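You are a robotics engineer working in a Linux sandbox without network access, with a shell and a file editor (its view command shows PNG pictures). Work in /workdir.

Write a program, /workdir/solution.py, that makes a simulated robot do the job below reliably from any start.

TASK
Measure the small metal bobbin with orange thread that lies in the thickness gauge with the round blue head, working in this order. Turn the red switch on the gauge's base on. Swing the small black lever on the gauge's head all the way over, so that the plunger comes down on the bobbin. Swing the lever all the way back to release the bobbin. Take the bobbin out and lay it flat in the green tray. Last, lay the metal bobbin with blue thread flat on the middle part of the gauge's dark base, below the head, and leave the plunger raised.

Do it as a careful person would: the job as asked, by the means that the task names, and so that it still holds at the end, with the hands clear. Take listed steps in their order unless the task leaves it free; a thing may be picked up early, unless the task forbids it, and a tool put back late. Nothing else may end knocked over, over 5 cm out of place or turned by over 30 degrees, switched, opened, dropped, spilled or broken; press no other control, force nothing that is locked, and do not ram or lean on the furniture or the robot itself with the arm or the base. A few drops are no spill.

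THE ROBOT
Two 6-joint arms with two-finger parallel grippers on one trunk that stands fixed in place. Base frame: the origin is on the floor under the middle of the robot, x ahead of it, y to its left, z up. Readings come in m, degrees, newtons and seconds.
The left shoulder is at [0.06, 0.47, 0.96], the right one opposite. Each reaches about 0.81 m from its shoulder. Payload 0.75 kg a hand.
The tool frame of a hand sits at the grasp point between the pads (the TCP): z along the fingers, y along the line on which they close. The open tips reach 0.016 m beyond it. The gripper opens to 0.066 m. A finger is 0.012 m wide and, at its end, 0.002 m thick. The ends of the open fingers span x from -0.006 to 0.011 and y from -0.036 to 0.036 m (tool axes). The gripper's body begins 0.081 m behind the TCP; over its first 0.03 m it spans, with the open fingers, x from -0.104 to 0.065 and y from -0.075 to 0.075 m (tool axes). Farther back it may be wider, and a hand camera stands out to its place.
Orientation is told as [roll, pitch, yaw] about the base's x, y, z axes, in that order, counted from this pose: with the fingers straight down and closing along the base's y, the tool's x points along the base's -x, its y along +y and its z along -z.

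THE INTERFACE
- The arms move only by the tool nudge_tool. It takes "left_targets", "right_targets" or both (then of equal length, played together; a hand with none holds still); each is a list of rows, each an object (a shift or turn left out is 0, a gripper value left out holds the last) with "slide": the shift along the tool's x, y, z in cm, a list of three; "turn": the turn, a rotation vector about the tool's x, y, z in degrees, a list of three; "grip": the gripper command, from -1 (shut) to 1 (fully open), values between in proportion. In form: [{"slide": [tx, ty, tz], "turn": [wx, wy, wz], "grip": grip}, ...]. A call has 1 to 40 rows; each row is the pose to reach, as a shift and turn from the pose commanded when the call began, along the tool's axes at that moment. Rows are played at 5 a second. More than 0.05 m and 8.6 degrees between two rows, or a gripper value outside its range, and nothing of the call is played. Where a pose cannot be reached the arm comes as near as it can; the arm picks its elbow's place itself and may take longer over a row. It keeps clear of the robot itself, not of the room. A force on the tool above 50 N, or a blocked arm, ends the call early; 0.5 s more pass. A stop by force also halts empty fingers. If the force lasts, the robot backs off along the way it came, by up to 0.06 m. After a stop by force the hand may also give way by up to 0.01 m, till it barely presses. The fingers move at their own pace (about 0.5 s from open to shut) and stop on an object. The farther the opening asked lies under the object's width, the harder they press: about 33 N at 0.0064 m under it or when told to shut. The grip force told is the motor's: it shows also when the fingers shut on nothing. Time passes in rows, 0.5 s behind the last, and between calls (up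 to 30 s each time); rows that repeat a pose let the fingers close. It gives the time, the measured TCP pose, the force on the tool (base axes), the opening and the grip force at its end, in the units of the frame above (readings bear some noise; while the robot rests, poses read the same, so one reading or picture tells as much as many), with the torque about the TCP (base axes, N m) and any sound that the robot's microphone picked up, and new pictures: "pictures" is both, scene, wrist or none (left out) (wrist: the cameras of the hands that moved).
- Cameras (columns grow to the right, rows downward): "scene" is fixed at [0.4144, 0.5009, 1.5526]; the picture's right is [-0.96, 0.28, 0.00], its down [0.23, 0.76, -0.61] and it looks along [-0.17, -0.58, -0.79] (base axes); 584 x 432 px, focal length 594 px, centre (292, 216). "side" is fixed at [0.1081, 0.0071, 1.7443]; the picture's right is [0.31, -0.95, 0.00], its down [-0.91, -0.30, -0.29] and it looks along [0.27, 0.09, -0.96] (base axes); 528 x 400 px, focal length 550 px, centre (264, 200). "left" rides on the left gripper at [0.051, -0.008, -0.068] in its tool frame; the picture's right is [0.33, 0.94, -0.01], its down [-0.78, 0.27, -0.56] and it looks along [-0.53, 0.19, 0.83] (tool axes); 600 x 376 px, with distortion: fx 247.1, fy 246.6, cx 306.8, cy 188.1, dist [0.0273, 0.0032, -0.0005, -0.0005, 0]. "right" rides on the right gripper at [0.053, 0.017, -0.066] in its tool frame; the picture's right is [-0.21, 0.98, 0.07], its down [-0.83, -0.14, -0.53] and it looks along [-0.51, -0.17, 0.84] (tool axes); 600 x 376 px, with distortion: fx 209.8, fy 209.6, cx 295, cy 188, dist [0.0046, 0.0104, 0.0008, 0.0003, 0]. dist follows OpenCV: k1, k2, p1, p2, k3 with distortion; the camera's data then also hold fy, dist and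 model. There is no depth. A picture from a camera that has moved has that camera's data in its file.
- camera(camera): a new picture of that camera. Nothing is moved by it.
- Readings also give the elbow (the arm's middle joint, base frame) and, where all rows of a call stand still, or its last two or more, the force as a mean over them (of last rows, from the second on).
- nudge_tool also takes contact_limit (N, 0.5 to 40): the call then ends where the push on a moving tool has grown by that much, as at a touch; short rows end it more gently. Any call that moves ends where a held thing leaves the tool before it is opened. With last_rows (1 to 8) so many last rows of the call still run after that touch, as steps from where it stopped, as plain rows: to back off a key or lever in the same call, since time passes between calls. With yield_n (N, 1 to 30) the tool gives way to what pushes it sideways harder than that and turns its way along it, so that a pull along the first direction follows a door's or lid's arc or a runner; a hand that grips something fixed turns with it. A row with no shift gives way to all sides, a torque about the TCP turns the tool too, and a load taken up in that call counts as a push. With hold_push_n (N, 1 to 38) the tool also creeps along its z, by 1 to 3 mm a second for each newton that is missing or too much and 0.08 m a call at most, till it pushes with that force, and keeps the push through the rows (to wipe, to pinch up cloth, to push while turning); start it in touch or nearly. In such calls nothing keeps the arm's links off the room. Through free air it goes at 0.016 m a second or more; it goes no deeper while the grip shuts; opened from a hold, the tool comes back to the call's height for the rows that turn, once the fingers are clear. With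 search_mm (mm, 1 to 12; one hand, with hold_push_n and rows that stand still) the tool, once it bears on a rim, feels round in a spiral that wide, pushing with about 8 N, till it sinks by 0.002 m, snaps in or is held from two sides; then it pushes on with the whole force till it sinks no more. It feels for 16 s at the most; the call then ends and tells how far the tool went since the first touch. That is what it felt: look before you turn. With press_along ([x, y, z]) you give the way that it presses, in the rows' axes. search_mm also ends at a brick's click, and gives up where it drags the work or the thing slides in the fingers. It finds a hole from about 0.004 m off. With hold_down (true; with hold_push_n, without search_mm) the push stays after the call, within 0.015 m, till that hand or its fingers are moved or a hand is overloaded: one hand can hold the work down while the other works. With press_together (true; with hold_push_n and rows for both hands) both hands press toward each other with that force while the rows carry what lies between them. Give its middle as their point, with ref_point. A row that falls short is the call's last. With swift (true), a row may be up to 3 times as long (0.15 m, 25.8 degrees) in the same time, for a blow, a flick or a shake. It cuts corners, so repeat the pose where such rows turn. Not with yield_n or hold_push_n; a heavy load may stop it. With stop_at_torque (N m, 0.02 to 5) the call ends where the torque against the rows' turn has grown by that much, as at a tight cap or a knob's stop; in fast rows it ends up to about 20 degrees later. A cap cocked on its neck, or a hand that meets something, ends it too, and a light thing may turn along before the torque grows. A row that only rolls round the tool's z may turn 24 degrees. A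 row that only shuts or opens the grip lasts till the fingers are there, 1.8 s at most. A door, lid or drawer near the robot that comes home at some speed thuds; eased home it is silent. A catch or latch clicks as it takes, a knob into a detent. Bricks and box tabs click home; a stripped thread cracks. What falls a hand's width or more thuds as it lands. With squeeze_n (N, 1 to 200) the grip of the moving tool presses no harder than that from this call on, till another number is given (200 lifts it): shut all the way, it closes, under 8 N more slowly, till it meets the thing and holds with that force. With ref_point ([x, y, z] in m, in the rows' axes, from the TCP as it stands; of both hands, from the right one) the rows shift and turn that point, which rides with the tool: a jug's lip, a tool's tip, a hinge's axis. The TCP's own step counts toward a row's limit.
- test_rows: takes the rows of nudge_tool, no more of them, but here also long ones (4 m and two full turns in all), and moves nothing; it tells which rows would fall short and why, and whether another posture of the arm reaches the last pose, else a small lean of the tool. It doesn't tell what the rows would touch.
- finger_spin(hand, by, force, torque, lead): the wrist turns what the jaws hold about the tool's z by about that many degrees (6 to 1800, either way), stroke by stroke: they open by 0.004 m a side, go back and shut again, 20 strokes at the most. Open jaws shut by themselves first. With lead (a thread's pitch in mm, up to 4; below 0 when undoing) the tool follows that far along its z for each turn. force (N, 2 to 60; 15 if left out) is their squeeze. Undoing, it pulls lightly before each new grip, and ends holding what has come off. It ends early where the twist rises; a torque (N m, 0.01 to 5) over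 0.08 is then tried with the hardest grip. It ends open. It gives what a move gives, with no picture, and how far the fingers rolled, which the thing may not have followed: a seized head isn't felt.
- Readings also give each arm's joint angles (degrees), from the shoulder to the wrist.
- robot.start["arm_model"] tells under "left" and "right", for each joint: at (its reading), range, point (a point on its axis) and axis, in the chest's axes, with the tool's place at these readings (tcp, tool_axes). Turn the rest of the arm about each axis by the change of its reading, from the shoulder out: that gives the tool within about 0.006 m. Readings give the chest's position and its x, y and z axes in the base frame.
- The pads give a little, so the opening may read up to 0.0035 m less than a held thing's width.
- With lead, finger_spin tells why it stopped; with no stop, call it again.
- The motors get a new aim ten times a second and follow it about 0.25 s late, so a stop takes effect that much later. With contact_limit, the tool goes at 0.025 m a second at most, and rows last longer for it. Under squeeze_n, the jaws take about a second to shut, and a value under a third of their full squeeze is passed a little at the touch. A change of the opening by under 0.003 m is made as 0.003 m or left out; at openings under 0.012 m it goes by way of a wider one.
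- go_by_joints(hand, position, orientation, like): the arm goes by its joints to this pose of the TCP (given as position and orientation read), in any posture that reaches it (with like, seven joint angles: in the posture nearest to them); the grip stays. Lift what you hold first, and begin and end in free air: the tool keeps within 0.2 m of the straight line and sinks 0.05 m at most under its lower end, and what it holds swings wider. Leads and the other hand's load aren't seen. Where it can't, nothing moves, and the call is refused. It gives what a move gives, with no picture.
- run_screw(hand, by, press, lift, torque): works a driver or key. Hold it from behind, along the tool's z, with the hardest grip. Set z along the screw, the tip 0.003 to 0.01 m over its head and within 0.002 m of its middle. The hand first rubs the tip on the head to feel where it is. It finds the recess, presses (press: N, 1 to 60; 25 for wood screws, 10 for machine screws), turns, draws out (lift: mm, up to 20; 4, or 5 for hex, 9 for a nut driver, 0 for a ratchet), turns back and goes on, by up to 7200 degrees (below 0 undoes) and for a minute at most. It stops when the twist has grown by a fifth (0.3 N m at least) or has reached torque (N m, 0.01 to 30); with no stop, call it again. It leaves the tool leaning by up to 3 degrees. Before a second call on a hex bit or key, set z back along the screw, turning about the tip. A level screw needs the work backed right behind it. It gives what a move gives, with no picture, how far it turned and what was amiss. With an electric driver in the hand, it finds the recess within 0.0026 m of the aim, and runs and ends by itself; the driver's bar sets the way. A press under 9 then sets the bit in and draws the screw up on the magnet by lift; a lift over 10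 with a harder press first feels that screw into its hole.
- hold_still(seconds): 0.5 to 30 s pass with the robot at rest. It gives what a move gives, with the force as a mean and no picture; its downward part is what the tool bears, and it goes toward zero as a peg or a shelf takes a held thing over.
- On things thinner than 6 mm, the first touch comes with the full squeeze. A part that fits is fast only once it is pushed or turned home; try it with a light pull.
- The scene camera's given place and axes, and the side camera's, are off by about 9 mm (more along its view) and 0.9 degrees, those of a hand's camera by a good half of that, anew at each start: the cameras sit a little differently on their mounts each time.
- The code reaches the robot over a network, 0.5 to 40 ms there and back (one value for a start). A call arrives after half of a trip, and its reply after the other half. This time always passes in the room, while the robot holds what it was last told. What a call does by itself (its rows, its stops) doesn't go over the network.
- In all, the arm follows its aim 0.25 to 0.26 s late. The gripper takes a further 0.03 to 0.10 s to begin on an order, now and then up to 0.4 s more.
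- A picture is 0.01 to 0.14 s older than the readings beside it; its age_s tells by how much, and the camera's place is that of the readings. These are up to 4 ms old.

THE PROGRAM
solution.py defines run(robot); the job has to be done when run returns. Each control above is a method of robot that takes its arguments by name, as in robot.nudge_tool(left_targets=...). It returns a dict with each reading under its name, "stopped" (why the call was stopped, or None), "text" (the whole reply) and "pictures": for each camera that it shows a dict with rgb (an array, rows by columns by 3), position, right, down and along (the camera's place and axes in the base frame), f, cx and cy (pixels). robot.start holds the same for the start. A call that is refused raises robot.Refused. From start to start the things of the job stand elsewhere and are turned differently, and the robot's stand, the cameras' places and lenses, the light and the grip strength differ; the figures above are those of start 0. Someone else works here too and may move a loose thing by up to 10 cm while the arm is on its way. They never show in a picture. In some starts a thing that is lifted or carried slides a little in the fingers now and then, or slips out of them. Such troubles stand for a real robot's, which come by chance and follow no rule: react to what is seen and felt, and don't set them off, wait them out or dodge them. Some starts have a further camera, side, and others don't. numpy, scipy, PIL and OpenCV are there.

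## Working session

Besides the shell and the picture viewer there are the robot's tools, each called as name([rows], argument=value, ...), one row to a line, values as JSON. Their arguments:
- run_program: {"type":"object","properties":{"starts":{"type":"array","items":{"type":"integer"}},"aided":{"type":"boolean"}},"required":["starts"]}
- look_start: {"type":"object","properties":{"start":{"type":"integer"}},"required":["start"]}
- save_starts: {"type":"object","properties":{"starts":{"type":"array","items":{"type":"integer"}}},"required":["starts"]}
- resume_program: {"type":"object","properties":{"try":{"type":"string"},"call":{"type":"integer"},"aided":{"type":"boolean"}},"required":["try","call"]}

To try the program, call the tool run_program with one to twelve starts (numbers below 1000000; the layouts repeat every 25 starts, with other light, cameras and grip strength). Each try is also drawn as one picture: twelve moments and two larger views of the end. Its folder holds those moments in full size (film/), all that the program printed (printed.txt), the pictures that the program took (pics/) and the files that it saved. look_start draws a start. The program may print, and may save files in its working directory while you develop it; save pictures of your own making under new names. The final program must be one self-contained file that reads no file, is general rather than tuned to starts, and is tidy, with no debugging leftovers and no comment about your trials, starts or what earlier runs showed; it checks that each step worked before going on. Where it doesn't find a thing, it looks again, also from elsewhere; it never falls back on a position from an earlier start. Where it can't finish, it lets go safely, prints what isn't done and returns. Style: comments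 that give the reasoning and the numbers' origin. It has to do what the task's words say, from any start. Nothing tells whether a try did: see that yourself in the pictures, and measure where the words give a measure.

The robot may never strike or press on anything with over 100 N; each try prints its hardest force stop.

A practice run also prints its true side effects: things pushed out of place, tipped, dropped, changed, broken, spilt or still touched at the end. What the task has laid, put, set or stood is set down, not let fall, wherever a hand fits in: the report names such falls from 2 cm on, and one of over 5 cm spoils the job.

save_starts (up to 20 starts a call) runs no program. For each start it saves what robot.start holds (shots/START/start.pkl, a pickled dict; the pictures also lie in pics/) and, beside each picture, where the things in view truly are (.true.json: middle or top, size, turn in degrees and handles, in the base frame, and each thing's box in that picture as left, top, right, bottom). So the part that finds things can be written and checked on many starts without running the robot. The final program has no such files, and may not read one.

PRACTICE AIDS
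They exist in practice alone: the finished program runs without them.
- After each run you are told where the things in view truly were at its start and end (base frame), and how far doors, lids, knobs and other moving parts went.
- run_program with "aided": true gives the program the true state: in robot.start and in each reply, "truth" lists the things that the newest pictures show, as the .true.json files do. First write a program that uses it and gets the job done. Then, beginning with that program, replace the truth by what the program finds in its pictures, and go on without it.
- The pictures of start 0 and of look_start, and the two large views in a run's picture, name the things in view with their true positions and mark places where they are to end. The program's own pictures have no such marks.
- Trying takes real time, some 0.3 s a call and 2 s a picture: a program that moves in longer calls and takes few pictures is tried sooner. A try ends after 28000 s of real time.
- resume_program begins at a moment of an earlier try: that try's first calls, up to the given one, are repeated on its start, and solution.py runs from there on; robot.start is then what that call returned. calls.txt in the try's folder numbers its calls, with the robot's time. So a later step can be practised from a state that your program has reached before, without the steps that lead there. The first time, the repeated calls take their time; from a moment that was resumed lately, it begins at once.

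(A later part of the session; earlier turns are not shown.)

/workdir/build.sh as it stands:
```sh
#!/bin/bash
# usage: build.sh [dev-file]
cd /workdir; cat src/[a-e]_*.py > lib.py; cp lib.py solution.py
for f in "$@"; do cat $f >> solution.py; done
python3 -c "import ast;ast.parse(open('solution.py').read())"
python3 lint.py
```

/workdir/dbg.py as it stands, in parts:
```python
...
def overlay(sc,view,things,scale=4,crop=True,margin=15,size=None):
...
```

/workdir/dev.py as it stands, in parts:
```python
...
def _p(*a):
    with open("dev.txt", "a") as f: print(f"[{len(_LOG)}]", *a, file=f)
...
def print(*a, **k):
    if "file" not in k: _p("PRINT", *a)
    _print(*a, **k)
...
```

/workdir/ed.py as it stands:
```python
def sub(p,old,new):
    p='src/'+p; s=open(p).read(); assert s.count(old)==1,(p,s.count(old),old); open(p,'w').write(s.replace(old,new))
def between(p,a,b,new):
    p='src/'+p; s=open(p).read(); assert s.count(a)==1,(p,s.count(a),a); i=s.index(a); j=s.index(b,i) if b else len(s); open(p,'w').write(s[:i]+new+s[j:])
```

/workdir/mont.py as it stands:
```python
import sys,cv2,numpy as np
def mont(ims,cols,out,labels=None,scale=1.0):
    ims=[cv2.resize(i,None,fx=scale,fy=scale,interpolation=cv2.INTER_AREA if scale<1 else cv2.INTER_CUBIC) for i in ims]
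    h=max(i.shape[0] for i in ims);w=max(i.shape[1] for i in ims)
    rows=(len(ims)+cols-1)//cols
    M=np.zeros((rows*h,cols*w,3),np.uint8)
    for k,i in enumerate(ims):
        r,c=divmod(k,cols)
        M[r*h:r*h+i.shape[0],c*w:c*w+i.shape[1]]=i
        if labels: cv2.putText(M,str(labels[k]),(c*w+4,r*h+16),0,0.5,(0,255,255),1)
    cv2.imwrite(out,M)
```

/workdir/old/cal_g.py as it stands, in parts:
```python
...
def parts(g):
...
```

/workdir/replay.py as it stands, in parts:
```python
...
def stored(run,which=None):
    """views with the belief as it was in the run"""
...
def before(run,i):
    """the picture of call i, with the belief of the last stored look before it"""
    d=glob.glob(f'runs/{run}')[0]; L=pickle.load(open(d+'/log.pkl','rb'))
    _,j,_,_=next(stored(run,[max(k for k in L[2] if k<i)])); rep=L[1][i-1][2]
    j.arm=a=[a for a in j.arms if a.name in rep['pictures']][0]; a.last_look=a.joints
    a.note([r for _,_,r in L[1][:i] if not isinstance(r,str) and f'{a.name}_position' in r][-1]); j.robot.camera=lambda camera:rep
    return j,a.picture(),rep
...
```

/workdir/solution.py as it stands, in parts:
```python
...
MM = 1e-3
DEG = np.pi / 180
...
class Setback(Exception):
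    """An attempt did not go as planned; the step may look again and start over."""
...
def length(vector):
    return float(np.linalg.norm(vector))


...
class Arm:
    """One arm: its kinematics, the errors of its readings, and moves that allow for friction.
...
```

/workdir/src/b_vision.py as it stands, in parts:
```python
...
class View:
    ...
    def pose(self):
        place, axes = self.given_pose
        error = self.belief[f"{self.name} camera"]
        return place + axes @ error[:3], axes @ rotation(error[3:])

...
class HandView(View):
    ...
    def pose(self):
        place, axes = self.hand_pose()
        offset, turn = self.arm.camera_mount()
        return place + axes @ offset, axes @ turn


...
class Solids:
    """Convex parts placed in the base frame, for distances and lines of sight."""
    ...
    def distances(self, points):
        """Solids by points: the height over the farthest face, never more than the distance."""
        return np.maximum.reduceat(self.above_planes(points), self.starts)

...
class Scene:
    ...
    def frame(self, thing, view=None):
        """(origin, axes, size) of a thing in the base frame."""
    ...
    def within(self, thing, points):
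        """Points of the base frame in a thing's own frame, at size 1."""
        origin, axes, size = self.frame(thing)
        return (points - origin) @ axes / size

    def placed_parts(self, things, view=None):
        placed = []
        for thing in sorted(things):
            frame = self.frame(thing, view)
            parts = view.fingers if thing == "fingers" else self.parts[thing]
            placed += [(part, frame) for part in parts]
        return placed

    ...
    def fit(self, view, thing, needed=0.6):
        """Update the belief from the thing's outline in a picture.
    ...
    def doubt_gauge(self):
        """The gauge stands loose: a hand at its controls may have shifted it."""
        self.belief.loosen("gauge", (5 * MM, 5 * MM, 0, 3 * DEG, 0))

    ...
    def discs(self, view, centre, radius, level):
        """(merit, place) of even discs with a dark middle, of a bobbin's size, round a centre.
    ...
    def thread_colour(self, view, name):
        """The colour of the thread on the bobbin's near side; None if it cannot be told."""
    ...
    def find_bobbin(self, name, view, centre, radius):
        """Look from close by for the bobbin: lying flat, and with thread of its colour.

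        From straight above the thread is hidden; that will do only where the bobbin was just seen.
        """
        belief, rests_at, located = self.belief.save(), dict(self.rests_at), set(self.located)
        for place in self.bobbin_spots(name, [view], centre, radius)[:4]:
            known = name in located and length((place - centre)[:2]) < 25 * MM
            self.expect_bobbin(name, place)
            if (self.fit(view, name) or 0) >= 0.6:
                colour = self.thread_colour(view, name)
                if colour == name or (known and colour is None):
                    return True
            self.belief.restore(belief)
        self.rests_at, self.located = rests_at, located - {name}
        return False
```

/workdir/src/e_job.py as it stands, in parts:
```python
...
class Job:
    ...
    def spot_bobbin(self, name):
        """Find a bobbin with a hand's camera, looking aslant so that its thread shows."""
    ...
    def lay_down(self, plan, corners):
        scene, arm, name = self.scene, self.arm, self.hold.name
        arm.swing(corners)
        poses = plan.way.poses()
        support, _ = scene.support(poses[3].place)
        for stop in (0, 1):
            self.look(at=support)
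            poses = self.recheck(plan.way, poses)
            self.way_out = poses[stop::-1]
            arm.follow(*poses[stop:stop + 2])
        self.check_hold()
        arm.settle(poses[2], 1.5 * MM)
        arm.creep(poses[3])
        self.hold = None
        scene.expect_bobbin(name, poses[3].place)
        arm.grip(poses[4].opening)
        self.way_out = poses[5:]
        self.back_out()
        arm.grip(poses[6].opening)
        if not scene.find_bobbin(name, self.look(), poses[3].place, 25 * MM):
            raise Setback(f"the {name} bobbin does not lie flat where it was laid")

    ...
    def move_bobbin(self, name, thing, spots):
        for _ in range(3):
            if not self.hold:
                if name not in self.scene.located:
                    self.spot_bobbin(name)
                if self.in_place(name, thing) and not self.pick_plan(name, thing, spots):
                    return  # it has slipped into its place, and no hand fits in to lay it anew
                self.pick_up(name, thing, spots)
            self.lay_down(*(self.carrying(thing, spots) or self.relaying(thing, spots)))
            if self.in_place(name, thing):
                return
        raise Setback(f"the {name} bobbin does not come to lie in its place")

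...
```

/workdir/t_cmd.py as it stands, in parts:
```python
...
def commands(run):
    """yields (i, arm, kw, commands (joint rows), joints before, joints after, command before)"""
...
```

run_program(starts=[209,217,218,221,222,223,224,211,204,213])

```text
start 209: the program ran to its end; ended at 492 s after 204 calls; force stops 0; side effects: none; picture: runs/016_start209/film.png
truly, at the start (base frame, m): thickness gauge power switch middle [0.481, -0.037, 0.785], turned to 0.0 degrees (shut 0.0, open 90.0); thickness gauge lift lever middle [0.502, 0.04, 0.923], turned to 70.0 degrees (shut 0.0, open 70.0); bobbin middle [0.506, 0.006, 0.778], turned 178.0 degrees; green work tray top [0.428, -0.268, 0.75], turned -135.0 degrees; bobbin middle [0.409, 0.127, 0.751], turned 7.0 degrees; thickness gauge anvil top [0.506, 0.006, 0.774], turned -92.0 degrees; thickness gauge plunger middle [0.506, -0.001, 0.829], slid to 0.0183 (shut 0.0, open 0.019); thickness gauge middle [0.529, -0.002, 0.853], turned -92.0 degrees; work tray middle [0.428, -0.268, 0.765], turned -135.0 degrees
truly, at the end (base frame, m): thickness gauge power switch middle [0.482, -0.037, 0.785], turned to 90.0 degrees (shut 0.0, open 90.0); thickness gauge lift lever middle [0.504, 0.04, 0.923], turned to 70.0 degrees (shut 0.0, open 70.0); bobbin middle [0.427, -0.267, 0.754], turned 146.0 degrees; green work tray top [0.428, -0.268, 0.75], turned -135.0 degrees; bobbin middle [0.504, -0.001, 0.778], turned -23.0 degrees; thickness gauge anvil top [0.507, 0.006, 0.774], turned -93.0 degrees
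truly, parts that move: thickness gauge power switch turns from 0 (shut) to 90 (open) degrees: 0 at the start, 0 to 90 on the way, 90 at the end; thickness gauge lift lever turns from 0 (shut) to 70 (open) degrees: 70 at the start, -0 to 70 on the way, 70 at the end; thickness gauge plunger slides from 0 (shut) to 19 (open) mm: 18.3 at the start, 7.9 to 18.3 on the way, 18 at the end; multimeter range dial turns from 0 (shut) to 120 (open) degrees: 0 at the start, 0 to 0 on the way, 0 at the end; fuses drawer slides from 0 (shut) to 304 (open) mm: 0 at the start, 0 to 0 on the way, 0 at the end; snap press ram slides from 0 (shut) to 28 (open) mm: -0 at the start, -0 to -0 on the way, -0 at the end; cooling fan rotor turns from 0 (shut) to 360 (open) degrees: 0 at the start, 0 to 0 on the way, 0 at the end
Done.

start 217: the program ran to its end; ended at 620 s after 239 calls; force stops 0; side effects: none; picture: runs/016_start217/film.png
truly, at the start (base frame, m): thickness gauge power switch middle [0.399, 0.044, 0.907], turned to 0.0 degrees (shut 0.0, open 90.0); thickness gauge lift lever middle [0.418, 0.135, 1.066], turned to 70.0 degrees (shut 0.0, open 70.0); bobbin middle [0.425, 0.095, 0.899], turned -179.0 degrees; green work tray top [0.379, -0.241, 0.866], turned 26.0 degrees; bobbin middle [0.349, 0.247, 0.867], turned 124.0 degrees; thickness gauge anvil top [0.425, 0.095, 0.894], turned -89.0 degrees; work tray middle [0.379, -0.241, 0.883], turned 26.0 degrees; snap stud middle [0.617, 0.425, 0.872], turned -179.0 degrees; snap stud middle [0.618, 0.399, 0.872], turned -179.0 degrees; stud dish middle [0.618, 0.4, 0.869], turned -91.0 degrees; snap stud middle [0.618, 0.374, 0.872], turned -179.0 degrees; bobbin middle [0.637, 0.529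, 0.871], turned -124.0 degrees
truly, at the end (base frame, m): thickness gauge power switch middle [0.398, 0.045, 0.907], turned to 90.0 degrees (shut 0.0, open 90.0); thickness gauge lift lever middle [0.418, 0.136, 1.066], turned to 70.0 degrees (shut 0.0, open 70.0); bobbin middle [0.362, -0.21, 0.871], turned 120.0 degrees; green work tray top [0.379, -0.241, 0.866], turned 26.0 degrees; bobbin middle [0.424, 0.087, 0.899], turned 114.0 degrees; thickness gauge anvil top [0.424, 0.096, 0.894], turned -89.0 degrees; work tray middle [0.379, -0.241, 0.883], turned 26.0 degrees
truly, parts that move: thickness gauge power switch turns from 0 (shut) to 90 (open) degrees: 0 at the start, 0 to 90 on the way, 90 at the end; thickness gauge lift lever turns from 0 (shut) to 70 (open) degrees: 70 at the start, -0 to 70 on the way, 70 at the end; thickness gauge plunger slides from 0 (shut) to 22 (open) mm: 21.2 at the start, 9.1 to 21.2 on the way, 20.9 at the end; multimeter range dial turns from 0 (shut) to 120 (open) degrees: 0 at the start, 0 to 0 on the way, 0 at the end; fuses drawer slides from 0 (shut) to 351 (open) mm: 0 at the start, 0 to 0 on the way, 0 at the end; cooling fan rotor turns from 0 (shut) to 360 (open) degrees: 0 at the start, 0 to 0 on the way, 0 at the end; snap press lever turns from 0 (shut) to 55 (open) degrees: -0 at the start, -0 to -0 on the way, -0 at the end; needles drawer slides from 0 (shut) to 351 (open) mm: 0 at the start, 0 to 0 on the way, 0 at the end
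Starting the step over: the orange bobbin is gone from its place.
Starting the step over: the orange bobbin is gone from its place.
Done.

start 218: the program ran to its end; ended at 527 s after 212 calls; force stops 0; side effects: none; picture: runs/016_start218/film.png
truly, at the start (base frame, m): thickness gauge power switch middle [0.402, 0.076, 0.783], turned to 0.0 degrees (shut 0.0, open 90.0); thickness gauge lift lever middle [0.419, 0.156, 0.923], turned to 70.0 degrees (shut 0.0, open 70.0); bobbin middle [0.425, 0.121, 0.776], turned -179.0 degrees; green work tray top [0.433, -0.18, 0.748], turned -174.0 degrees; bobbin middle [0.327, 0.202, 0.748], turned -32.0 degrees; thickness gauge anvil top [0.425, 0.121, 0.772], turned -89.0 degrees; thickness gauge plunger middle [0.425, 0.114, 0.828], slid to 0.0186 (shut 0.0, open 0.02); thickness gauge middle [0.449, 0.114, 0.852], turned -89.0 degrees
truly, at the end (base frame, m): thickness gauge power switch middle [0.402, 0.076, 0.783], turned to 89.9 degrees (shut 0.0, open 90.0); thickness gauge lift lever middle [0.419, 0.156, 0.923], turned to 70.0 degrees (shut 0.0, open 70.0); bobbin middle [0.433, -0.181, 0.752], turned 150.0 degrees; green work tray top [0.433, -0.18, 0.748], turned -174.0 degrees; bobbin middle [0.423, 0.114, 0.776], turned -92.0 degrees; thickness gauge anvil top [0.425, 0.122, 0.772], turned -89.0 degrees
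truly, parts that move: thickness gauge power switch turns from 0 (shut) to 90 (open) degrees: 0 at the start, 0 to 89.9 on the way, 89.9 at the end; thickness gauge lift lever turns from 0 (shut) to 70 (open) degrees: 70 at the start, 0.7 to 70 on the way, 70 at the end; thickness gauge plunger slides from 0 (shut) to 20 (open) mm: 18.6 at the start, 8 to 18.7 on the way, 18.7 at the end; multimeter range dial turns from 0 (shut) to 120 (open) degrees: -0 at the start, -0 to -0 on the way, -0 at the end; fuses drawer slides from 0 (shut) to 308 (open) mm: 0 at the start, 0 to 0 on the way, 0 at the end; snap press ram slides from 0 (shut) to 29 (open) mm: -0 at the start, -0 to -0 on the way, -0 at the end; cooling fan rotor turns from 0 (shut) to 360 (open) degrees: 0 at the start, 0 to 0 on the way, 0 at the end
Done.

start 221: the program ran to its end; ended at 498 s after 205 calls; force stops 0; side effects: none; picture: runs/016_start221/film.png
truly, at the start (base frame, m): thickness gauge power switch middle [0.521, -0.051, 0.894], turned to 0.0 degrees (shut 0.0, open 90.0); thickness gauge lift lever middle [0.542, 0.038, 1.052], turned to 70.0 degrees (shut 0.0, open 70.0); bobbin middle [0.548, -0.001, 0.887], turned 180.0 degrees; green work tray top [0.53, -0.326, 0.854], turned -178.0 degrees; bobbin middle [0.492, 0.203, 0.855], turned -111.0 degrees; thickness gauge anvil top [0.548, -0.001, 0.882], turned -90.0 degrees; work tray middle [0.53, -0.326, 0.871], turned -178.0 degrees
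truly, at the end (base frame, m): thickness gauge power switch middle [0.521, -0.051, 0.894], turned to 90.0 degrees (shut 0.0, open 90.0); thickness gauge lift lever middle [0.542, 0.038, 1.052], turned to 70.0 degrees (shut 0.0, open 70.0); bobbin middle [0.533, -0.324, 0.859], turned 150.0 degrees; green work tray top [0.53, -0.326, 0.854], turned -178.0 degrees; bobbin middle [0.546, -0.009, 0.887], turned -121.0 degrees; thickness gauge anvil top [0.548, -0.001, 0.882], turned -91.0 degrees
truly, parts that move: thickness gauge power switch turns from 0 (shut) to 90 (open) degrees: 0 at the start, 0 to 90 on the way, 90 at the end; thickness gauge lift lever turns from 0 (shut) to 70 (open) degrees: 70 at the start, -0 to 70 on the way, 70 at the end; thickness gauge plunger slides from 0 (shut) to 22 (open) mm: 20.9 at the start, 9 to 20.9 on the way, 20.6 at the end; multimeter range dial turns from 0 (shut) to 120 (open) degrees: 0 at the start, 0 to 0 on the way, 0 at the end; fuses drawer slides from 0 (shut) to 346 (open) mm: 0 at the start, 0 to 0 on the way, 0 at the end; snap press ram slides from 0 (shut) to 32 (open) mm: -0 at the start, -0 to -0 on the way, -0 at the end; cooling fan rotor turns from 0 (shut) to 360 (open) degrees: 0 at the start, 0 to 0 on the way, 0 at the end
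Done.

start 222: the program ran to its end; ended at 445 s after 198 calls; force stops 0; side effects: none; picture: runs/016_start222/film.png
truly, at the start (base frame, m): thickness gauge power switch middle [0.507, -0.57, 0.813], turned to 0.0 degrees (shut 0.0, open 90.0); thickness gauge lift lever middle [0.524, -0.488, 0.957], turned to 70.0 degrees (shut 0.0, open 70.0); bobbin middle [0.53, -0.524, 0.806], turned -179.0 degrees; green work tray top [0.512, -0.78, 0.776], turned 160.0 degrees; bobbin middle [0.515, -0.332, 0.777], turned -82.0 degrees; thickness gauge anvil top [0.53, -0.524, 0.801], turned -89.0 degrees; thickness gauge plunger middle [0.531, -0.531, 0.859], slid to 0.0191 (shut 0.0, open 0.02); thickness gauge middle [0.555, -0.531, 0.883], turned -89.0 degrees
truly, at the end (base frame, m): thickness gauge power switch middle [0.506, -0.57, 0.813], turned to 90.0 degrees (shut 0.0, open 90.0); thickness gauge lift lever middle [0.523, -0.488, 0.957], turned to 70.0 degrees (shut 0.0, open 70.0); bobbin middle [0.511, -0.779, 0.781], turned -180.0 degrees; green work tray top [0.511, -0.78, 0.776], turned 160.0 degrees; bobbin middle [0.529, -0.529, 0.806], turned -52.0 degrees; thickness gauge anvil top [0.53, -0.523, 0.801], turned -89.0 degrees; thickness gauge plunger middle [0.53, -0.531, 0.859], slid to 0.019 (shut 0.0, open 0.02)
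truly, parts that move: thickness gauge power switch turns from 0 (shut) to 90 (open) degrees: 0 at the start, 0 to 90 on the way, 90 at the end; thickness gauge lift lever turns from 0 (shut) to 70 (open) degrees: 70 at the start, -0 to 70 on the way, 70 at the end; thickness gauge plunger slides from 0 (shut) to 20 (open) mm: 19.1 at the start, 8.2 to 19.1 on the way, 19 at the end; needles drawer slides from 0 (shut) to 316 (open) mm: 0 at the start, 0 to 0 on the way, 0 at the end; multimeter range dial turns from 0 (shut) to 120 (open) degrees: 0 at the start, 0 to 0 on the way, 0 at the end; fuses drawer slides from 0 (shut) to 316 (open) mm: 0 at the start, 0 to 0 on the way, 0 at the end; snap press lever turns from 0 (shut) to 55 (open) degrees: -0 at the start, -0 to -0 on the way, -0 at the end; snap press ram slides from 0 (shut) to 29 (open) mm: -0 at the start, -0 to -0 on the way, -0 at the end
Done.

start 223: the program ran to its end; ended at 527 s after 217 calls; force stops 0; side effects: none; picture: runs/016_start223/film.png
truly, at the start (base frame, m): thickness gauge power switch middle [0.47, -0.022, 0.786], turned to 0.0 degrees (shut 0.0, open 90.0); thickness gauge lift lever middle [0.489, 0.056, 0.924], turned to 70.0 degrees (shut 0.0, open 70.0); bobbin middle [0.494, 0.022, 0.779], turned 179.0 degrees; green work tray top [0.423, -0.208, 0.751], turned -162.0 degrees; bobbin middle [0.469, 0.204, 0.751], turned 24.0 degrees; thickness gauge anvil top [0.494, 0.022, 0.775], turned -91.0 degrees; thickness gauge plunger middle [0.493, 0.014, 0.83], slid to 0.0183 (shut 0.0, open 0.019); work tray middle [0.423, -0.208, 0.766], turned -162.0 degrees; thickness gauge middle [0.517, 0.014, 0.853], turned -91.0 degrees
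truly, at the end (base frame, m): thickness gauge power switch middle [0.469, -0.022, 0.786], turned to 90.0 degrees (shut 0.0, open 90.0); thickness gauge lift lever middle [0.489, 0.055, 0.924], turned to 70.0 degrees (shut 0.0, open 70.0); bobbin middle [0.424, -0.21, 0.755], turned 119.0 degrees; green work tray top [0.423, -0.208, 0.751], turned -162.0 degrees; bobbin middle [0.492, 0.015, 0.779], turned -1.0 degrees; thickness gauge anvil top [0.493, 0.021, 0.775], turned -91.0 degrees
truly, parts that move: thickness gauge power switch turns from 0 (shut) to 90 (open) degrees: 0 at the start, 0 to 90 on the way, 90 at the end; thickness gauge lift lever turns from 0 (shut) to 70 (open) degrees: 70 at the start, -0 to 70 on the way, 70 at the end; thickness gauge plunger slides from 0 (shut) to 19 (open) mm: 18.3 at the start, 7.9 to 18.3 on the way, 17.9 at the end; multimeter range dial turns from 0 (shut) to 120 (open) degrees: 0 at the start, 0 to 0 on the way, 0 at the end; fuses drawer slides from 0 (shut) to 302 (open) mm: 0 at the start, 0 to 0 on the way, 0 at the end; snap press lever turns from 0 (shut) to 55 (open) degrees: -0 at the start, -0 to -0 on the way, -0 at the end; cooling fan rotor turns from 0 (shut) to 360 (open) degrees: 0 at the start, 0 to 0 on the way, 0 at the end; snap press ram slides from 0 (shut) to 28 (open) mm: -0 at the start, -0 to -0 on the way, -0 at the end
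Done.

start 224: the program ran to its end; ended at 568 s after 250 calls; force stops 0; side effects: none; picture: runs/016_start224/film.png
truly, at the start (base frame, m): thickness gauge power switch middle [0.484, -0.014, 0.779], turned to 0.0 degrees (shut 0.0, open 90.0); thickness gauge lift lever middle [0.499, 0.065, 0.917], turned to 70.0 degrees (shut 0.0, open 70.0); bobbin middle [0.505, 0.031, 0.773], turned -178.0 degrees; green work tray top [0.536, -0.233, 0.745], turned -176.0 degrees; bobbin middle [0.394, 0.158, 0.745], turned -66.0 degrees; thickness gauge anvil top [0.505, 0.031, 0.769], turned -88.0 degrees; thickness gauge plunger middle [0.506, 0.023, 0.824], slid to 0.0182 (shut 0.0, open 0.019); thickness gauge middle [0.529, 0.024, 0.847], turned -88.0 degrees
truly, at the end (base frame, m): thickness gauge power switch middle [0.48, -0.014, 0.779], turned to 90.0 degrees (shut 0.0, open 90.0); thickness gauge lift lever middle [0.499, 0.064, 0.917], turned to 70.0 degrees (shut 0.0, open 70.0); bobbin middle [0.537, -0.231, 0.749], turned 136.0 degrees; green work tray top [0.536, -0.233, 0.745], turned -176.0 degrees; bobbin middle [0.504, 0.021, 0.773], turned -110.0 degrees; thickness gauge anvil top [0.504, 0.03, 0.769], turned -91.0 degrees
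truly, parts that move: thickness gauge power switch turns from 0 (shut) to 90 (open) degrees: 0 at the start, 0 to 90 on the way, 90 at the end; thickness gauge lift lever turns from 0 (shut) to 70 (open) degrees: 70 at the start, -0 to 70 on the way, 70 at the end; thickness gauge plunger slides from 0 (shut) to 19 (open) mm: 18.2 at the start, 7.8 to 18.2 on the way, 18 at the end; multimeter range dial turns from 0 (shut) to 120 (open) degrees: 0 at the start, 0 to 0 on the way, 0 at the end; fuses drawer slides from 0 (shut) to 302 (open) mm: 0 at the start, 0 to 0 on the way, 0 at the end; snap press ram slides from 0 (shut) to 28 (open) mm: -0 at the start, -0 to -0 on the way, -0 at the end; cooling fan rotor turns from 0 (shut) to 360 (open) degrees: 0 at the start, 0 to 0 on the way, 0 at the end
Done.

start 211: the program ran to its end; ended at 421 s after 215 calls; force stops 0; side effects: none; picture: runs/016_start211/film.png
truly, at the start (base frame, m): thickness gauge power switch middle [0.672, -0.549, 0.89], turned to 0.0 degrees (shut 0.0, open 90.0); thickness gauge lift lever middle [0.683, -0.458, 1.047], turned to 70.0 degrees (shut 0.0, open 70.0); bobbin middle [0.693, -0.496, 0.882], turned -174.0 degrees; green work tray top [0.712, -0.71, 0.85], turned -122.0 degrees; bobbin middle [0.6, -0.345, 0.851], turned 36.0 degrees; thickness gauge anvil top [0.693, -0.496, 0.877], turned -84.0 degrees
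truly, at the end (base frame, m): thickness gauge power switch middle [0.672, -0.549, 0.89], turned to 90.0 degrees (shut 0.0, open 90.0); thickness gauge lift lever middle [0.683, -0.457, 1.047], turned to 70.0 degrees (shut 0.0, open 70.0); bobbin middle [0.683, -0.691, 0.855], turned -173.0 degrees; green work tray top [0.712, -0.71, 0.85], turned -122.0 degrees; bobbin middle [0.691, -0.502, 0.882], turned 10.0 degrees; thickness gauge anvil top [0.693, -0.495, 0.877], turned -84.0 degrees
truly, parts that move: thickness gauge power switch turns from 0 (shut) to 90 (open) degrees: 0 at the start, 0 to 90 on the way, 90 at the end; thickness gauge lift lever turns from 0 (shut) to 70 (open) degrees: 70 at the start, -0 to 70 on the way, 70 at the end; thickness gauge plunger slides from 0 (shut) to 22 (open) mm: 20.9 at the start, 9 to 20.9 on the way, 20.7 at the end; multimeter range dial turns from 0 (shut) to 120 (open) degrees: 0 at the start, 0 to 0 on the way, 0 at the end; fuses drawer slides from 0 (shut) to 346 (open) mm: 0 at the start, 0 to 0 on the way, 0 at the end; snap press ram slides from 0 (shut) to 32 (open) mm: -0 at the start, -0 to -0 on the way, -0 at the end; snap press lever turns from 0 (shut) to 55 (open) degrees: -0 at the start, -0 to -0 on the way, -0 at the end; needles drawer slides from 0 (shut) to 346 (open) mm: 0 at the start, 0 to 0 on the way, 0 at the end
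Done.

start 204: the program ran to its end; ended at 614 s after 226 calls; force stops 0; side effects: none; picture: runs/016_start204/film.png
truly, at the start (base frame, m): thickness gauge power switch middle [0.341, 0.024, 0.782], turned to 0.0 degrees (shut 0.0, open 90.0); thickness gauge lift lever middle [0.359, 0.103, 0.922], turned to 70.0 degrees (shut 0.0, open 70.0); bobbin middle [0.365, 0.069, 0.775], turned 179.0 degrees; green work tray top [0.376, -0.186, 0.746], turned 173.0 degrees; bobbin middle [0.245, 0.134, 0.747], turned -89.0 degrees; thickness gauge anvil top [0.365, 0.069, 0.771], turned -91.0 degrees; thickness gauge plunger middle [0.364, 0.061, 0.827], slid to 0.0185 (shut 0.0, open 0.02); thickness gauge middle [0.388, 0.061, 0.85], turned -91.0 degrees; work tray middle [0.376, -0.186, 0.761], turned 173.0 degrees; snap press lever middle [0.717, 0.169, 1.042], turned to -0.0 degrees (shut 0.0, open 55.0); bodysuit tab middle [0.544, 0.181, 0.743], its own corners [[0.599, 0.243, 0.743], [0.486, 0.241, 0.743], [0.489, 0.118, 0.743], [0.602, 0.12, 0.743]], 100% lying open; snap stud middle [0.541, 0.307, 0.752], turned 179.0 degrees; needle plate middle [0.547, 0.021, 0.745], turned -111.0 degrees; multimeter range dial middle [0.576, -0.138, 0.782], turned to 0.0 degrees (shut 0.0, open 120.0); snap stud middle [0.541, 0.33, 0.752], turned 179.0 degrees; stud dish middle [0.541, 0.331, 0.749], turned -93.0 degrees
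truly, at the end (base frame, m): thickness gauge power switch middle [0.34, 0.026, 0.782], turned to 90.0 degrees (shut 0.0, open 90.0); thickness gauge lift lever middle [0.36, 0.105, 0.922], turned to 70.0 degrees (shut 0.0, open 70.0); bobbin middle [0.382, -0.189, 0.751], turned 163.0 degrees; green work tray top [0.376, -0.186, 0.746], turned 173.0 degrees; bobbin middle [0.363, 0.062, 0.775], turned -60.0 degrees; thickness gauge anvil top [0.365, 0.07, 0.771], turned -91.0 degrees
truly, parts that move: thickness gauge power switch turns from 0 (shut) to 90 (open) degrees: 0 at the start, 0 to 90 on the way, 90 at the end; thickness gauge lift lever turns from 0 (shut) to 70 (open) degrees: 70 at the start, -0 to 70 on the way, 70 at the end; thickness gauge plunger slides from 0 (shut) to 20 (open) mm: 18.5 at the start, 8 to 18.7 on the way, 18.7 at the end; snap press lever turns from 0 (shut) to 55 (open) degrees: -0 at the start, -0 to -0 on the way, -0 at the end; multimeter range dial turns from 0 (shut) to 120 (open) degrees: 0 at the start, 0 to 0 on the way, 0 at the end; snap press ram slides from 0 (shut) to 29 (open) mm: -0 at the start, -0 to -0 on the way, -0 at the end; cooling fan rotor turns from 0 (shut) to 360 (open) degrees: -0 at the start, -0 to -0 on the way, -0 at the end; bobbin winder spindle turns from 0 (shut) to 360 (open) degrees: -0 at the start, -0 to -0 on the way, -0 at the end
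Done.

start 213: the program ran to its end; ended at 704 s after 249 calls; force stops 0; side effects: none; picture: runs/016_start213/film.png
truly, at the start (base frame, m): thickness gauge power switch middle [0.308, -0.121, 0.793], turned to 0.0 degrees (shut 0.0, open 90.0); thickness gauge lift lever middle [0.332, -0.043, 0.934], turned to 70.0 degrees (shut 0.0, open 70.0); bobbin middle [0.335, -0.078, 0.786], turned 176.0 degrees; green work tray top [0.308, -0.245, 0.757], turned 85.0 degrees; bobbin middle [0.303, 0.062, 0.758], turned 20.0 degrees; thickness gauge anvil top [0.335, -0.078, 0.782], turned -94.0 degrees; thickness gauge plunger middle [0.334, -0.086, 0.838], slid to 0.0187 (shut 0.0, open 0.02); thickness gauge middle [0.358, -0.087, 0.862], turned -94.0 degrees; work tray middle [0.308, -0.245, 0.772], turned 85.0 degrees; snap press lever middle [0.696, 0.001, 1.055], turned to -0.0 degrees (shut 0.0, open 55.0); multimeter range dial middle [0.535, -0.3, 0.793], turned to 0.0 degrees (shut 0.0, open 120.0); needle plate middle [0.515, -0.137, 0.755], turned -114.0 degrees; bodysuit tab middle [0.523, 0.023, 0.754], its own corners [[0.582, 0.083, 0.754], [0.469, 0.088, 0.754], [0.464, -0.036, 0.754], [0.577, -0.041, 0.754]], 100% lying open; snap stud middle [0.528, 0.151, 0.762], turned 176.0 degrees; multimeter middle [0.541, -0.3, 0.772], turned -94.0 degrees; snap stud middle [0.529, 0.173, 0.762], turned 176.0 degrees
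truly, at the end (base frame, m): thickness gauge power switch middle [0.309, -0.125, 0.793], turned to 89.7 degrees (shut 0.0, open 90.0); thickness gauge lift lever middle [0.332, -0.046, 0.934], turned to 70.0 degrees (shut 0.0, open 70.0); bobbin middle [0.343, -0.25, 0.761], turned -163.0 degrees; green work tray top [0.308, -0.245, 0.757], turned 85.0 degrees; bobbin middle [0.335, -0.089, 0.786], turned 0.0 degrees; thickness gauge anvil top [0.335, -0.081, 0.782], turned -93.0 degrees
truly, parts that move: thickness gauge power switch turns from 0 (shut) to 90 (open) degrees: 0 at the start, 0 to 89.7 on the way, 89.7 at the end; thickness gauge lift lever turns from 0 (shut) to 70 (open) degrees: 70 at the start, 0.5 to 70 on the way, 70 at the end; thickness gauge plunger slides from 0 (shut) to 20 (open) mm: 18.7 at the start, 8 to 18.7 on the way, 18.4 at the end; snap press lever turns from 0 (shut) to 55 (open) degrees: -0 at the start, -0 to -0 on the way, -0 at the end; multimeter range dial turns from 0 (shut) to 120 (open) degrees: 0 at the start, 0 to 0 on the way, 0 at the end; snap press ram slides from 0 (shut) to 29 (open) mm: -0 at the start, -0 to -0 on the way, -0 at the end; cooling fan rotor turns from 0 (shut) to 360 (open) degrees: -0 at the start, -0 to -0 on the way, -0 at the end
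Starting the step over: the gauge is not seen where it was.
Done.
```

```bash
cd /workdir && grep -E "PLAN|PRINT|bobbin|look" runs/016_start217/dev.txt | cut -c1-150 | sed -n '/bobbin blue/,$p' | head -26; echo; grep -B5 -A4 "PRINT Start" runs/016_start213/dev.txt | cut -c1-150; echo; grep -E "PLAN.*switch|TURN|switch " runs/016_start224/dev.txt | sed 's/:-1//g' | cut -c1-130
```

```text
[156] bobbin blue 0.2 (array([-69.5, 149.8, -25.4]), 'blue')
[156] PLAN left viewing_ways 4.3 [ 0. 65.] q [ 83.  17. 110. -69.  73. -59.]
[158] look ['g0.91', 't0.94'] tip [-128.2   -0.3   57.3] corr [ 0.6 -0.8 -0.2] k 1.071
[158] bobbin orange 0.2 (array([-0. ,  7.5,  4.6]), 'orange')
[158] PLAN left picking_ways 3.7 [ 0.  60.  57.3] q [ 70.  18. 107. -69.  62. 114.]
[160] look ['g0.86', 't0.00'] tip [-60.9   6.2  40.5] corr [-0.6  1.4 -1.8] k 1.0698
[160] bobbin orange 0.025 (array([-0.7,  7.8,  4.6]), 'orange')
[162] look ['g0.49', 'g0.54', 'g0.49', 't0.00'] tip [-22.1   5.8  19.6] corr [ 0.6  0.6 -0.1] k 1.0694
[162] bobbin orange 0.025 False
[162] PRINT Starting the step over: the orange bobbin is gone from its place.
[163] PLAN left viewing_ways 4.3 [ 0. 65.] q [ 83.  15. 111. -68.  74. -60.]
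[166] look ['g0.94', 't0.96'] tip [-129.     7.1   64. ] corr [-0.3 -0.9  1. ] k 1.0694
[166] bobbin orange 0.2 (array([-0.1,  7.5,  4.6]), 'orange')
[166] PLAN left picking_ways 3.6 [ 0.  60.  57.3] q [ 70.  18. 107. 111. -56. -66.]
[170] look ['g0.85', 't0.00'] tip [-60.6   8.   41.1] corr [ 0.   1.  -0.5] k 1.0694
[170] bobbin orange 0.025 (array([-0.2,  7.7,  4.6]), 'orange')
[172] look ['g0.58', 'g0.57', 'g0.58', 't0.00'] tip [-20.9   5.6  19.8] corr [ 0.4  0.3 -0.3] k 1.0692
[172] bobbin orange 0.025 False
[172] PRINT Starting the step over: the orange bobbin is gone from its place.
[173] PLAN left viewing_ways 4.2 [ 0. 65.] q [ 83.  15. 111. 112. -68. 120.]
[177] look ['g0.92', 't0.96'] tip [-127.6    7.    64.3] corr [-0.2 -0.6  0.8] k 1.0692
[177] bobbin orange 0.2 (array([-0.1,  7.5,  4.6]), 'orange')
[177] PLAN right picking_ways 3.2 [ 0.  56.  57.3] q [ 78.  55.  40. -59.  78. -89.]
[185] look ['g0.94', 't0.00'] tip [-57.7   4.7  47.1] corr [-0.3 -0.7 -0.1] k 1.0693
[185] bobbin orange 0.025 (array([-0.2,  7.6,  4.6]), 'orange')
[187] look ['g0.94', 't0.00'] tip [-20.4   7.1  20.6] corr [ 0.4 -0.1 -0.1] k 1.0692

[24]   follow err [-0.5 -0.3 -0.6] 0.3 F [-8.3 -4.3  3.2]
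[25]   grip 0 17.6 32.7
[33] TURN 3:-1 7:-1 10:-1 13:-1 17:-1 20:-1 24:-1 26:-1 ([], [])
[34]   grip 28 27.5 0.2
[36]   grip 66 65.6 0.0
[37] PRINT Starting the step over: the gauge is not seen where it was.
[39] find_gauge [339.8 -87.5 783.8  -4.3  94.3]
[39] PLAN right viewing_ways 4.1 [ 0. 65.] q [101.  21.  99. -64.  91. -53.]
[43]   swing right 4 err [-0.   0.   0.1  0.4 -0.2  0.1]
[44] look ['g0.96', 't0.80'] tip [-167.6    0.   213.3] corr [-0.1  0.3  0.6] k 0.943

[11] PLAN right switch_ways 1.3 [ 30. -38.  52. 180.] q [  55.   31.  107. -111.   20.  -52.]
[13] switch 42.9 []
[15] switch 43.7 []
[34] TURN 3 7 11 15 19 22 26 30 34 38 ([], [])
[38] switch -12.1 []
[38] PLAN right switch_ways 3.1 [ 62.9 -52.9  60.    0. ] q [ 36.  34. 110. -51. -31.  32.]
[42] switch None []
[44] switch None []
[64] TURN 4 7 10 14 17 21 24 28 31 35* 38* ([], [])
[68] switch None []
[72] switch -49.0 []
[111] TURN 4 8 11 15 19 23 27 31 34 38 42 46 50 53 57 61 65 69* 72* ([], [])
[147] TURN 4 8 11 15 19 23 27 30 34 38 42 46 49 53 57 61 65 68* 72* ([], [])
```

```bash
cd /workdir && export OMP_NUM_THREADS=1 && cat dbg.py ov.py | head -50; cat > t_x.py <<'EOF'
from replay import *
ims=[]
for i in (162,172):
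    _,j,v,rep=next(stored('016_start217',[i])); ims.append(overlay(j.scene,v,['gauge','orange'])); print(j.scene.discs(v,j.scene.frame('orange')[0],0.04,0.0), j.scene.fit(v,'orange'), j.scene.thread_colour(v,'orange'))
j,v,rep=before('016_start213',37); j.scene.doubt_gauge(); print(j.scene.fit(v,'gauge')); ims.append(overlay(j.scene,v,['gauge']))
print([i[1] for i in ims])
cv2.imwrite('pics/m1.jpg',np.hstack([i[0] for i in ims]))
EOF
python3 t_x.py
```

```text
import cv2,numpy as np
def overlay(sc,view,things,scale=4,crop=True,margin=15,size=None):
    im=cv2.cvtColor(view.rgb.astype(np.uint8),cv2.COLOR_RGB2BGR)
    im=(255*(im/255.)**0.7).astype(np.uint8)
    big=cv2.resize(im,None,fx=scale,fy=scale,interpolation=cv2.INTER_CUBIC)
    allp=[];info={}
    for t in things:
        o=sc.outline(view,t)
        if o is None: continue
        miss,found=view.edges(o,2)
        hit=found&(abs(miss)<1.2)
        for p,h,f in zip(o.pixels,hit,found):
            q=((p+0.5)*scale-0.5)
            cv2.circle(big,(int(q[0]*16),int(q[1]*16)),16 if scale>1.5 else 8,(0,255,0) if h else ((0,255,255) if f else (0,0,255)),-1,cv2.LINE_AA,4)
        allp.append(o.pixels)
        for n in np.unique(o.parts): info[str(n)]=(int((o.parts==n).sum()),round(float(hit[o.parts==n].mean()),2))
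    if crop and allp:
        P=np.vstack(allp); lo=np.maximum(P.min(0)-margin,0)*scale; hi=(P.max(0)+margin)*scale
        big=big[int(lo[1]):int(hi[1]),int(lo[0]):int(hi[0])]
    if size:
        f=size/max(big.shape[:2]); big=cv2.resize(big,None,fx=f,fy=f,interpolation=cv2.INTER_AREA)
    return big,info
from replay import *
ims=[];lab=[]
things=sys.argv[3].split(',')
for i,j,v,rep in stored(sys.argv[1],eval(sys.argv[2])):
    im,info=overlay(j.scene,v,[t for t in things if t=='fingers' or t in j.scene.belief.index],4,len(sys.argv)<=4,25,600); ims.append(im); lab.append(i); print(i,info)
mont(ims,3,'pics/m1.jpg',lab)
[(np.float32(0.67641747), array([0.42, 0.1 , 0.9 ])), (np.float32(0.49317122), array([0.42, 0.13, 0.9 ])), (np.float32(0.46524087), array([0.39, 0.13, 0.9 ])), (np.float32(0.42655474), array([0.39, 0.06, 0.9 ])), (np.float32(0.4250625), array([0.47, 0.11, 0.9 ])), (np.float32(0.40084758), array([0.47, 0.07, 0.9 ])), (np.float32(0.38637272), array([0.47, 0.14, 0.9 ])), (np.float32(0.37493476), array([0.4, 0.1, 0.9]))] None orange
[(np.float32(0.6374369), array([0.42, 0.1 , 0.91])), (np.float32(0.6244304), array([0.42, 0.13, 0.91])), (np.float32(0.5880158), array([0.39, 0.13, 0.91])), (np.float32(0.54266536), array([0.39, 0.14, 0.91])), (np.float32(0.5037788), array([0.39, 0.06, 0.91])), (np.float32(0.46551993), array([0.47, 0.11, 0.91])), (np.float32(0.4184869), array([0.46, 0.13, 0.91])), (np.float32(0.40908977), array([0.45, 0.13, 0.91]))] None orange
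0.4626865671641792
[{'collar': (17, 0.53), 'gauge': (84, 0.69), 'head': (46, 0.33)}, {'collar': (18, 0.56), 'gauge': (84, 0.71), 'head': (47, 0.45)}, {'gauge': (68, 0.34)}]Traceback (most recent call last):
  File "/workdir/t_x.py", line 7, in <module>
    cv2.imwrite('pics/m1.jpg',np.hstack([i[0] for i in ims]))
                              ~~~~~~~~~^^^^^^^^^^^^^^^^^^^^^
    return _nx.concatenate(arrs, 1, dtype=dtype, casting=casting)
           ~~~~~~~~~~~~~~~^^^^^^^^^^^^^^^^^^^^^^^^^^^^^^^^^^^^^^^
ValueError: all the input array dimensions except for the concatenation axis must match exactly, but along dimension 0, the array at index 0 has size 1504 and the array at index 2 has size 582
```

```bash
cd /workdir && export OMP_NUM_THREADS=1 && cat > t_x.py <<'EOF'
from replay import *
ims=[]
for i in (162,):
    _,j,v,rep=next(stored('016_start217',[i])); ims.append(overlay(j.scene,v,['gauge','orange'],3,False,size=800)[0]); print(j.scene.within('gauge',v.pose()[0])*1000, j.arm.given_mount[0]*1000)
j,v,rep=before('016_start213',37); print(j.scene.within('gauge',v.pose()[0])*1000); ims.append(overlay(j.scene,v,['gauge'],3,False,size=800)[0])
mont(ims,2,'pics/m1.jpg',[162,37])
EOF
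python3 t_x.py
```

```text
[-116.23    4.5    17.16] [ 53.55  -6.09 -64.64]
[ -24.75 -138.44  154.77]
```

View /workdir/pics/m1.jpg

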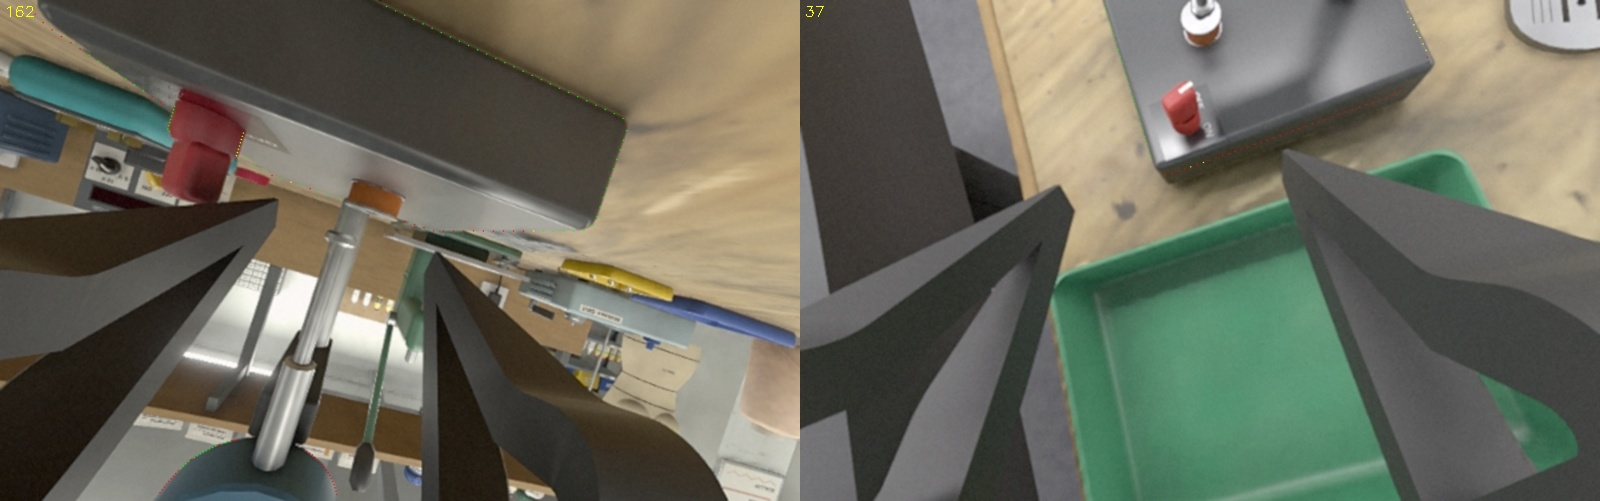

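```bash
cd /workdir && export OMP_NUM_THREADS=1 && cp -r src old/src_016 && python3 - <<'EOF'
from ed import *
sub('b_vision.py','''        From straight above the thread is hidden; that will do only where the bobbin was just seen.
        """''','''        From straight above only the flange shows, and from the side only the thread; either will
        do only where the bobbin was just seen.
        """''')
sub('b_vision.py','''        self.rests_at, self.located = rests_at, located - {name}
        return False''','''        self.rests_at, self.located = rests_at, located
        sight = view.pose()[0] - centre
        if name in located and (sight[2] > 0.3 * length(sight)
                                or self.thread_colour(view, name) != name):
            located.remove(name)
        return name in located''')
sub('e_job.py','''            raise Setback(f"the {name} bobbin does not lie flat where it was laid")''','''            self.spot_bobbin(name)''')
EOF
cat > dev_fault.py <<'EOF'
Job.work_control = lambda *a: None
_F = {}
_init = Job.__init__
def _init2(j, robot):
    _init(j, robot); rng = _F["rng"] = np.random.default_rng(int(np.asarray(robot.start["pictures"]["scene"]["rgb"]).sum())); _F["job"] = j
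    _F["orange"], _F["blue"] = rng.integers(8, 55, 2); _F["tray"] = _F["move"] = True
Job.__init__ = _init2
_send = Arm.send
def _send2(a, commands, opening=None, **o):
    h = _F["job"].hold
    if h and opening is None and _F[h.name] > 0:
        n = _F[h.name]; _F[h.name] -= len(commands)
        if _F[h.name] <= 0:
            _send(a, commands[:n]); _p("FAULT slip", h.name, _F["job"].scene.within("gauge", a.pose()[0]) / MM)
            _send(a, [a.command] * 3, 0.026); _send(a, [a.command] * 3, 0.0); a.command = None
            raise Setback("held thing left the tool")
    else: pass
    _send(a, commands, opening, **o)
Arm.send = _send2
def _shift(sc, thing):
    rng = _F["rng"]; at = sc.belief.index[thing]; old = sc.belief.mean.copy()
    for _ in range(200):
        a = rng.uniform(0, 6.3); d = rng.uniform(0.04, 0.1); sc.belief.mean = old.copy(); sc.belief.mean[at[:2]] += d * np.cos(a), d * np.sin(a)
        o, ax, k = sc.frame(thing); P = o + k * sc.parts[thing][0].points @ ax.T; x = sc.within("gauge", P)[:, 0]
        if Solids(sc.placed_parts(["gauge"])).distances(P).min() > 0.015 and -0.17 < x.min() and x.max() < (0.15 if thing == "tray" else 0.03): break
    _p("FAULT moved", thing, round(d * 1000), round(a / DEG))
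_pick = Job.pick_up
def _pick2(j, name, *a):
    if name == "orange" and _F.pop("tray", 0): _F["later"] = True
    if name == "blue" and _F.pop("move", 0): _shift(j.scene, "blue")
    _pick(j, name, *a)
    if _F.pop("later", 0): _shift(j.scene, "tray")
Job.pick_up = _pick2
EOF
./build.sh dev.py dev_fault.py; sed -n 1591p solution.py
```

```text
unused [] long [1591]
            self.scene.belief.reset(f"{name} camera", 0, [6 * MM, 6 * MM, 10 * MM] + [0.6 * DEG] * 3)
```

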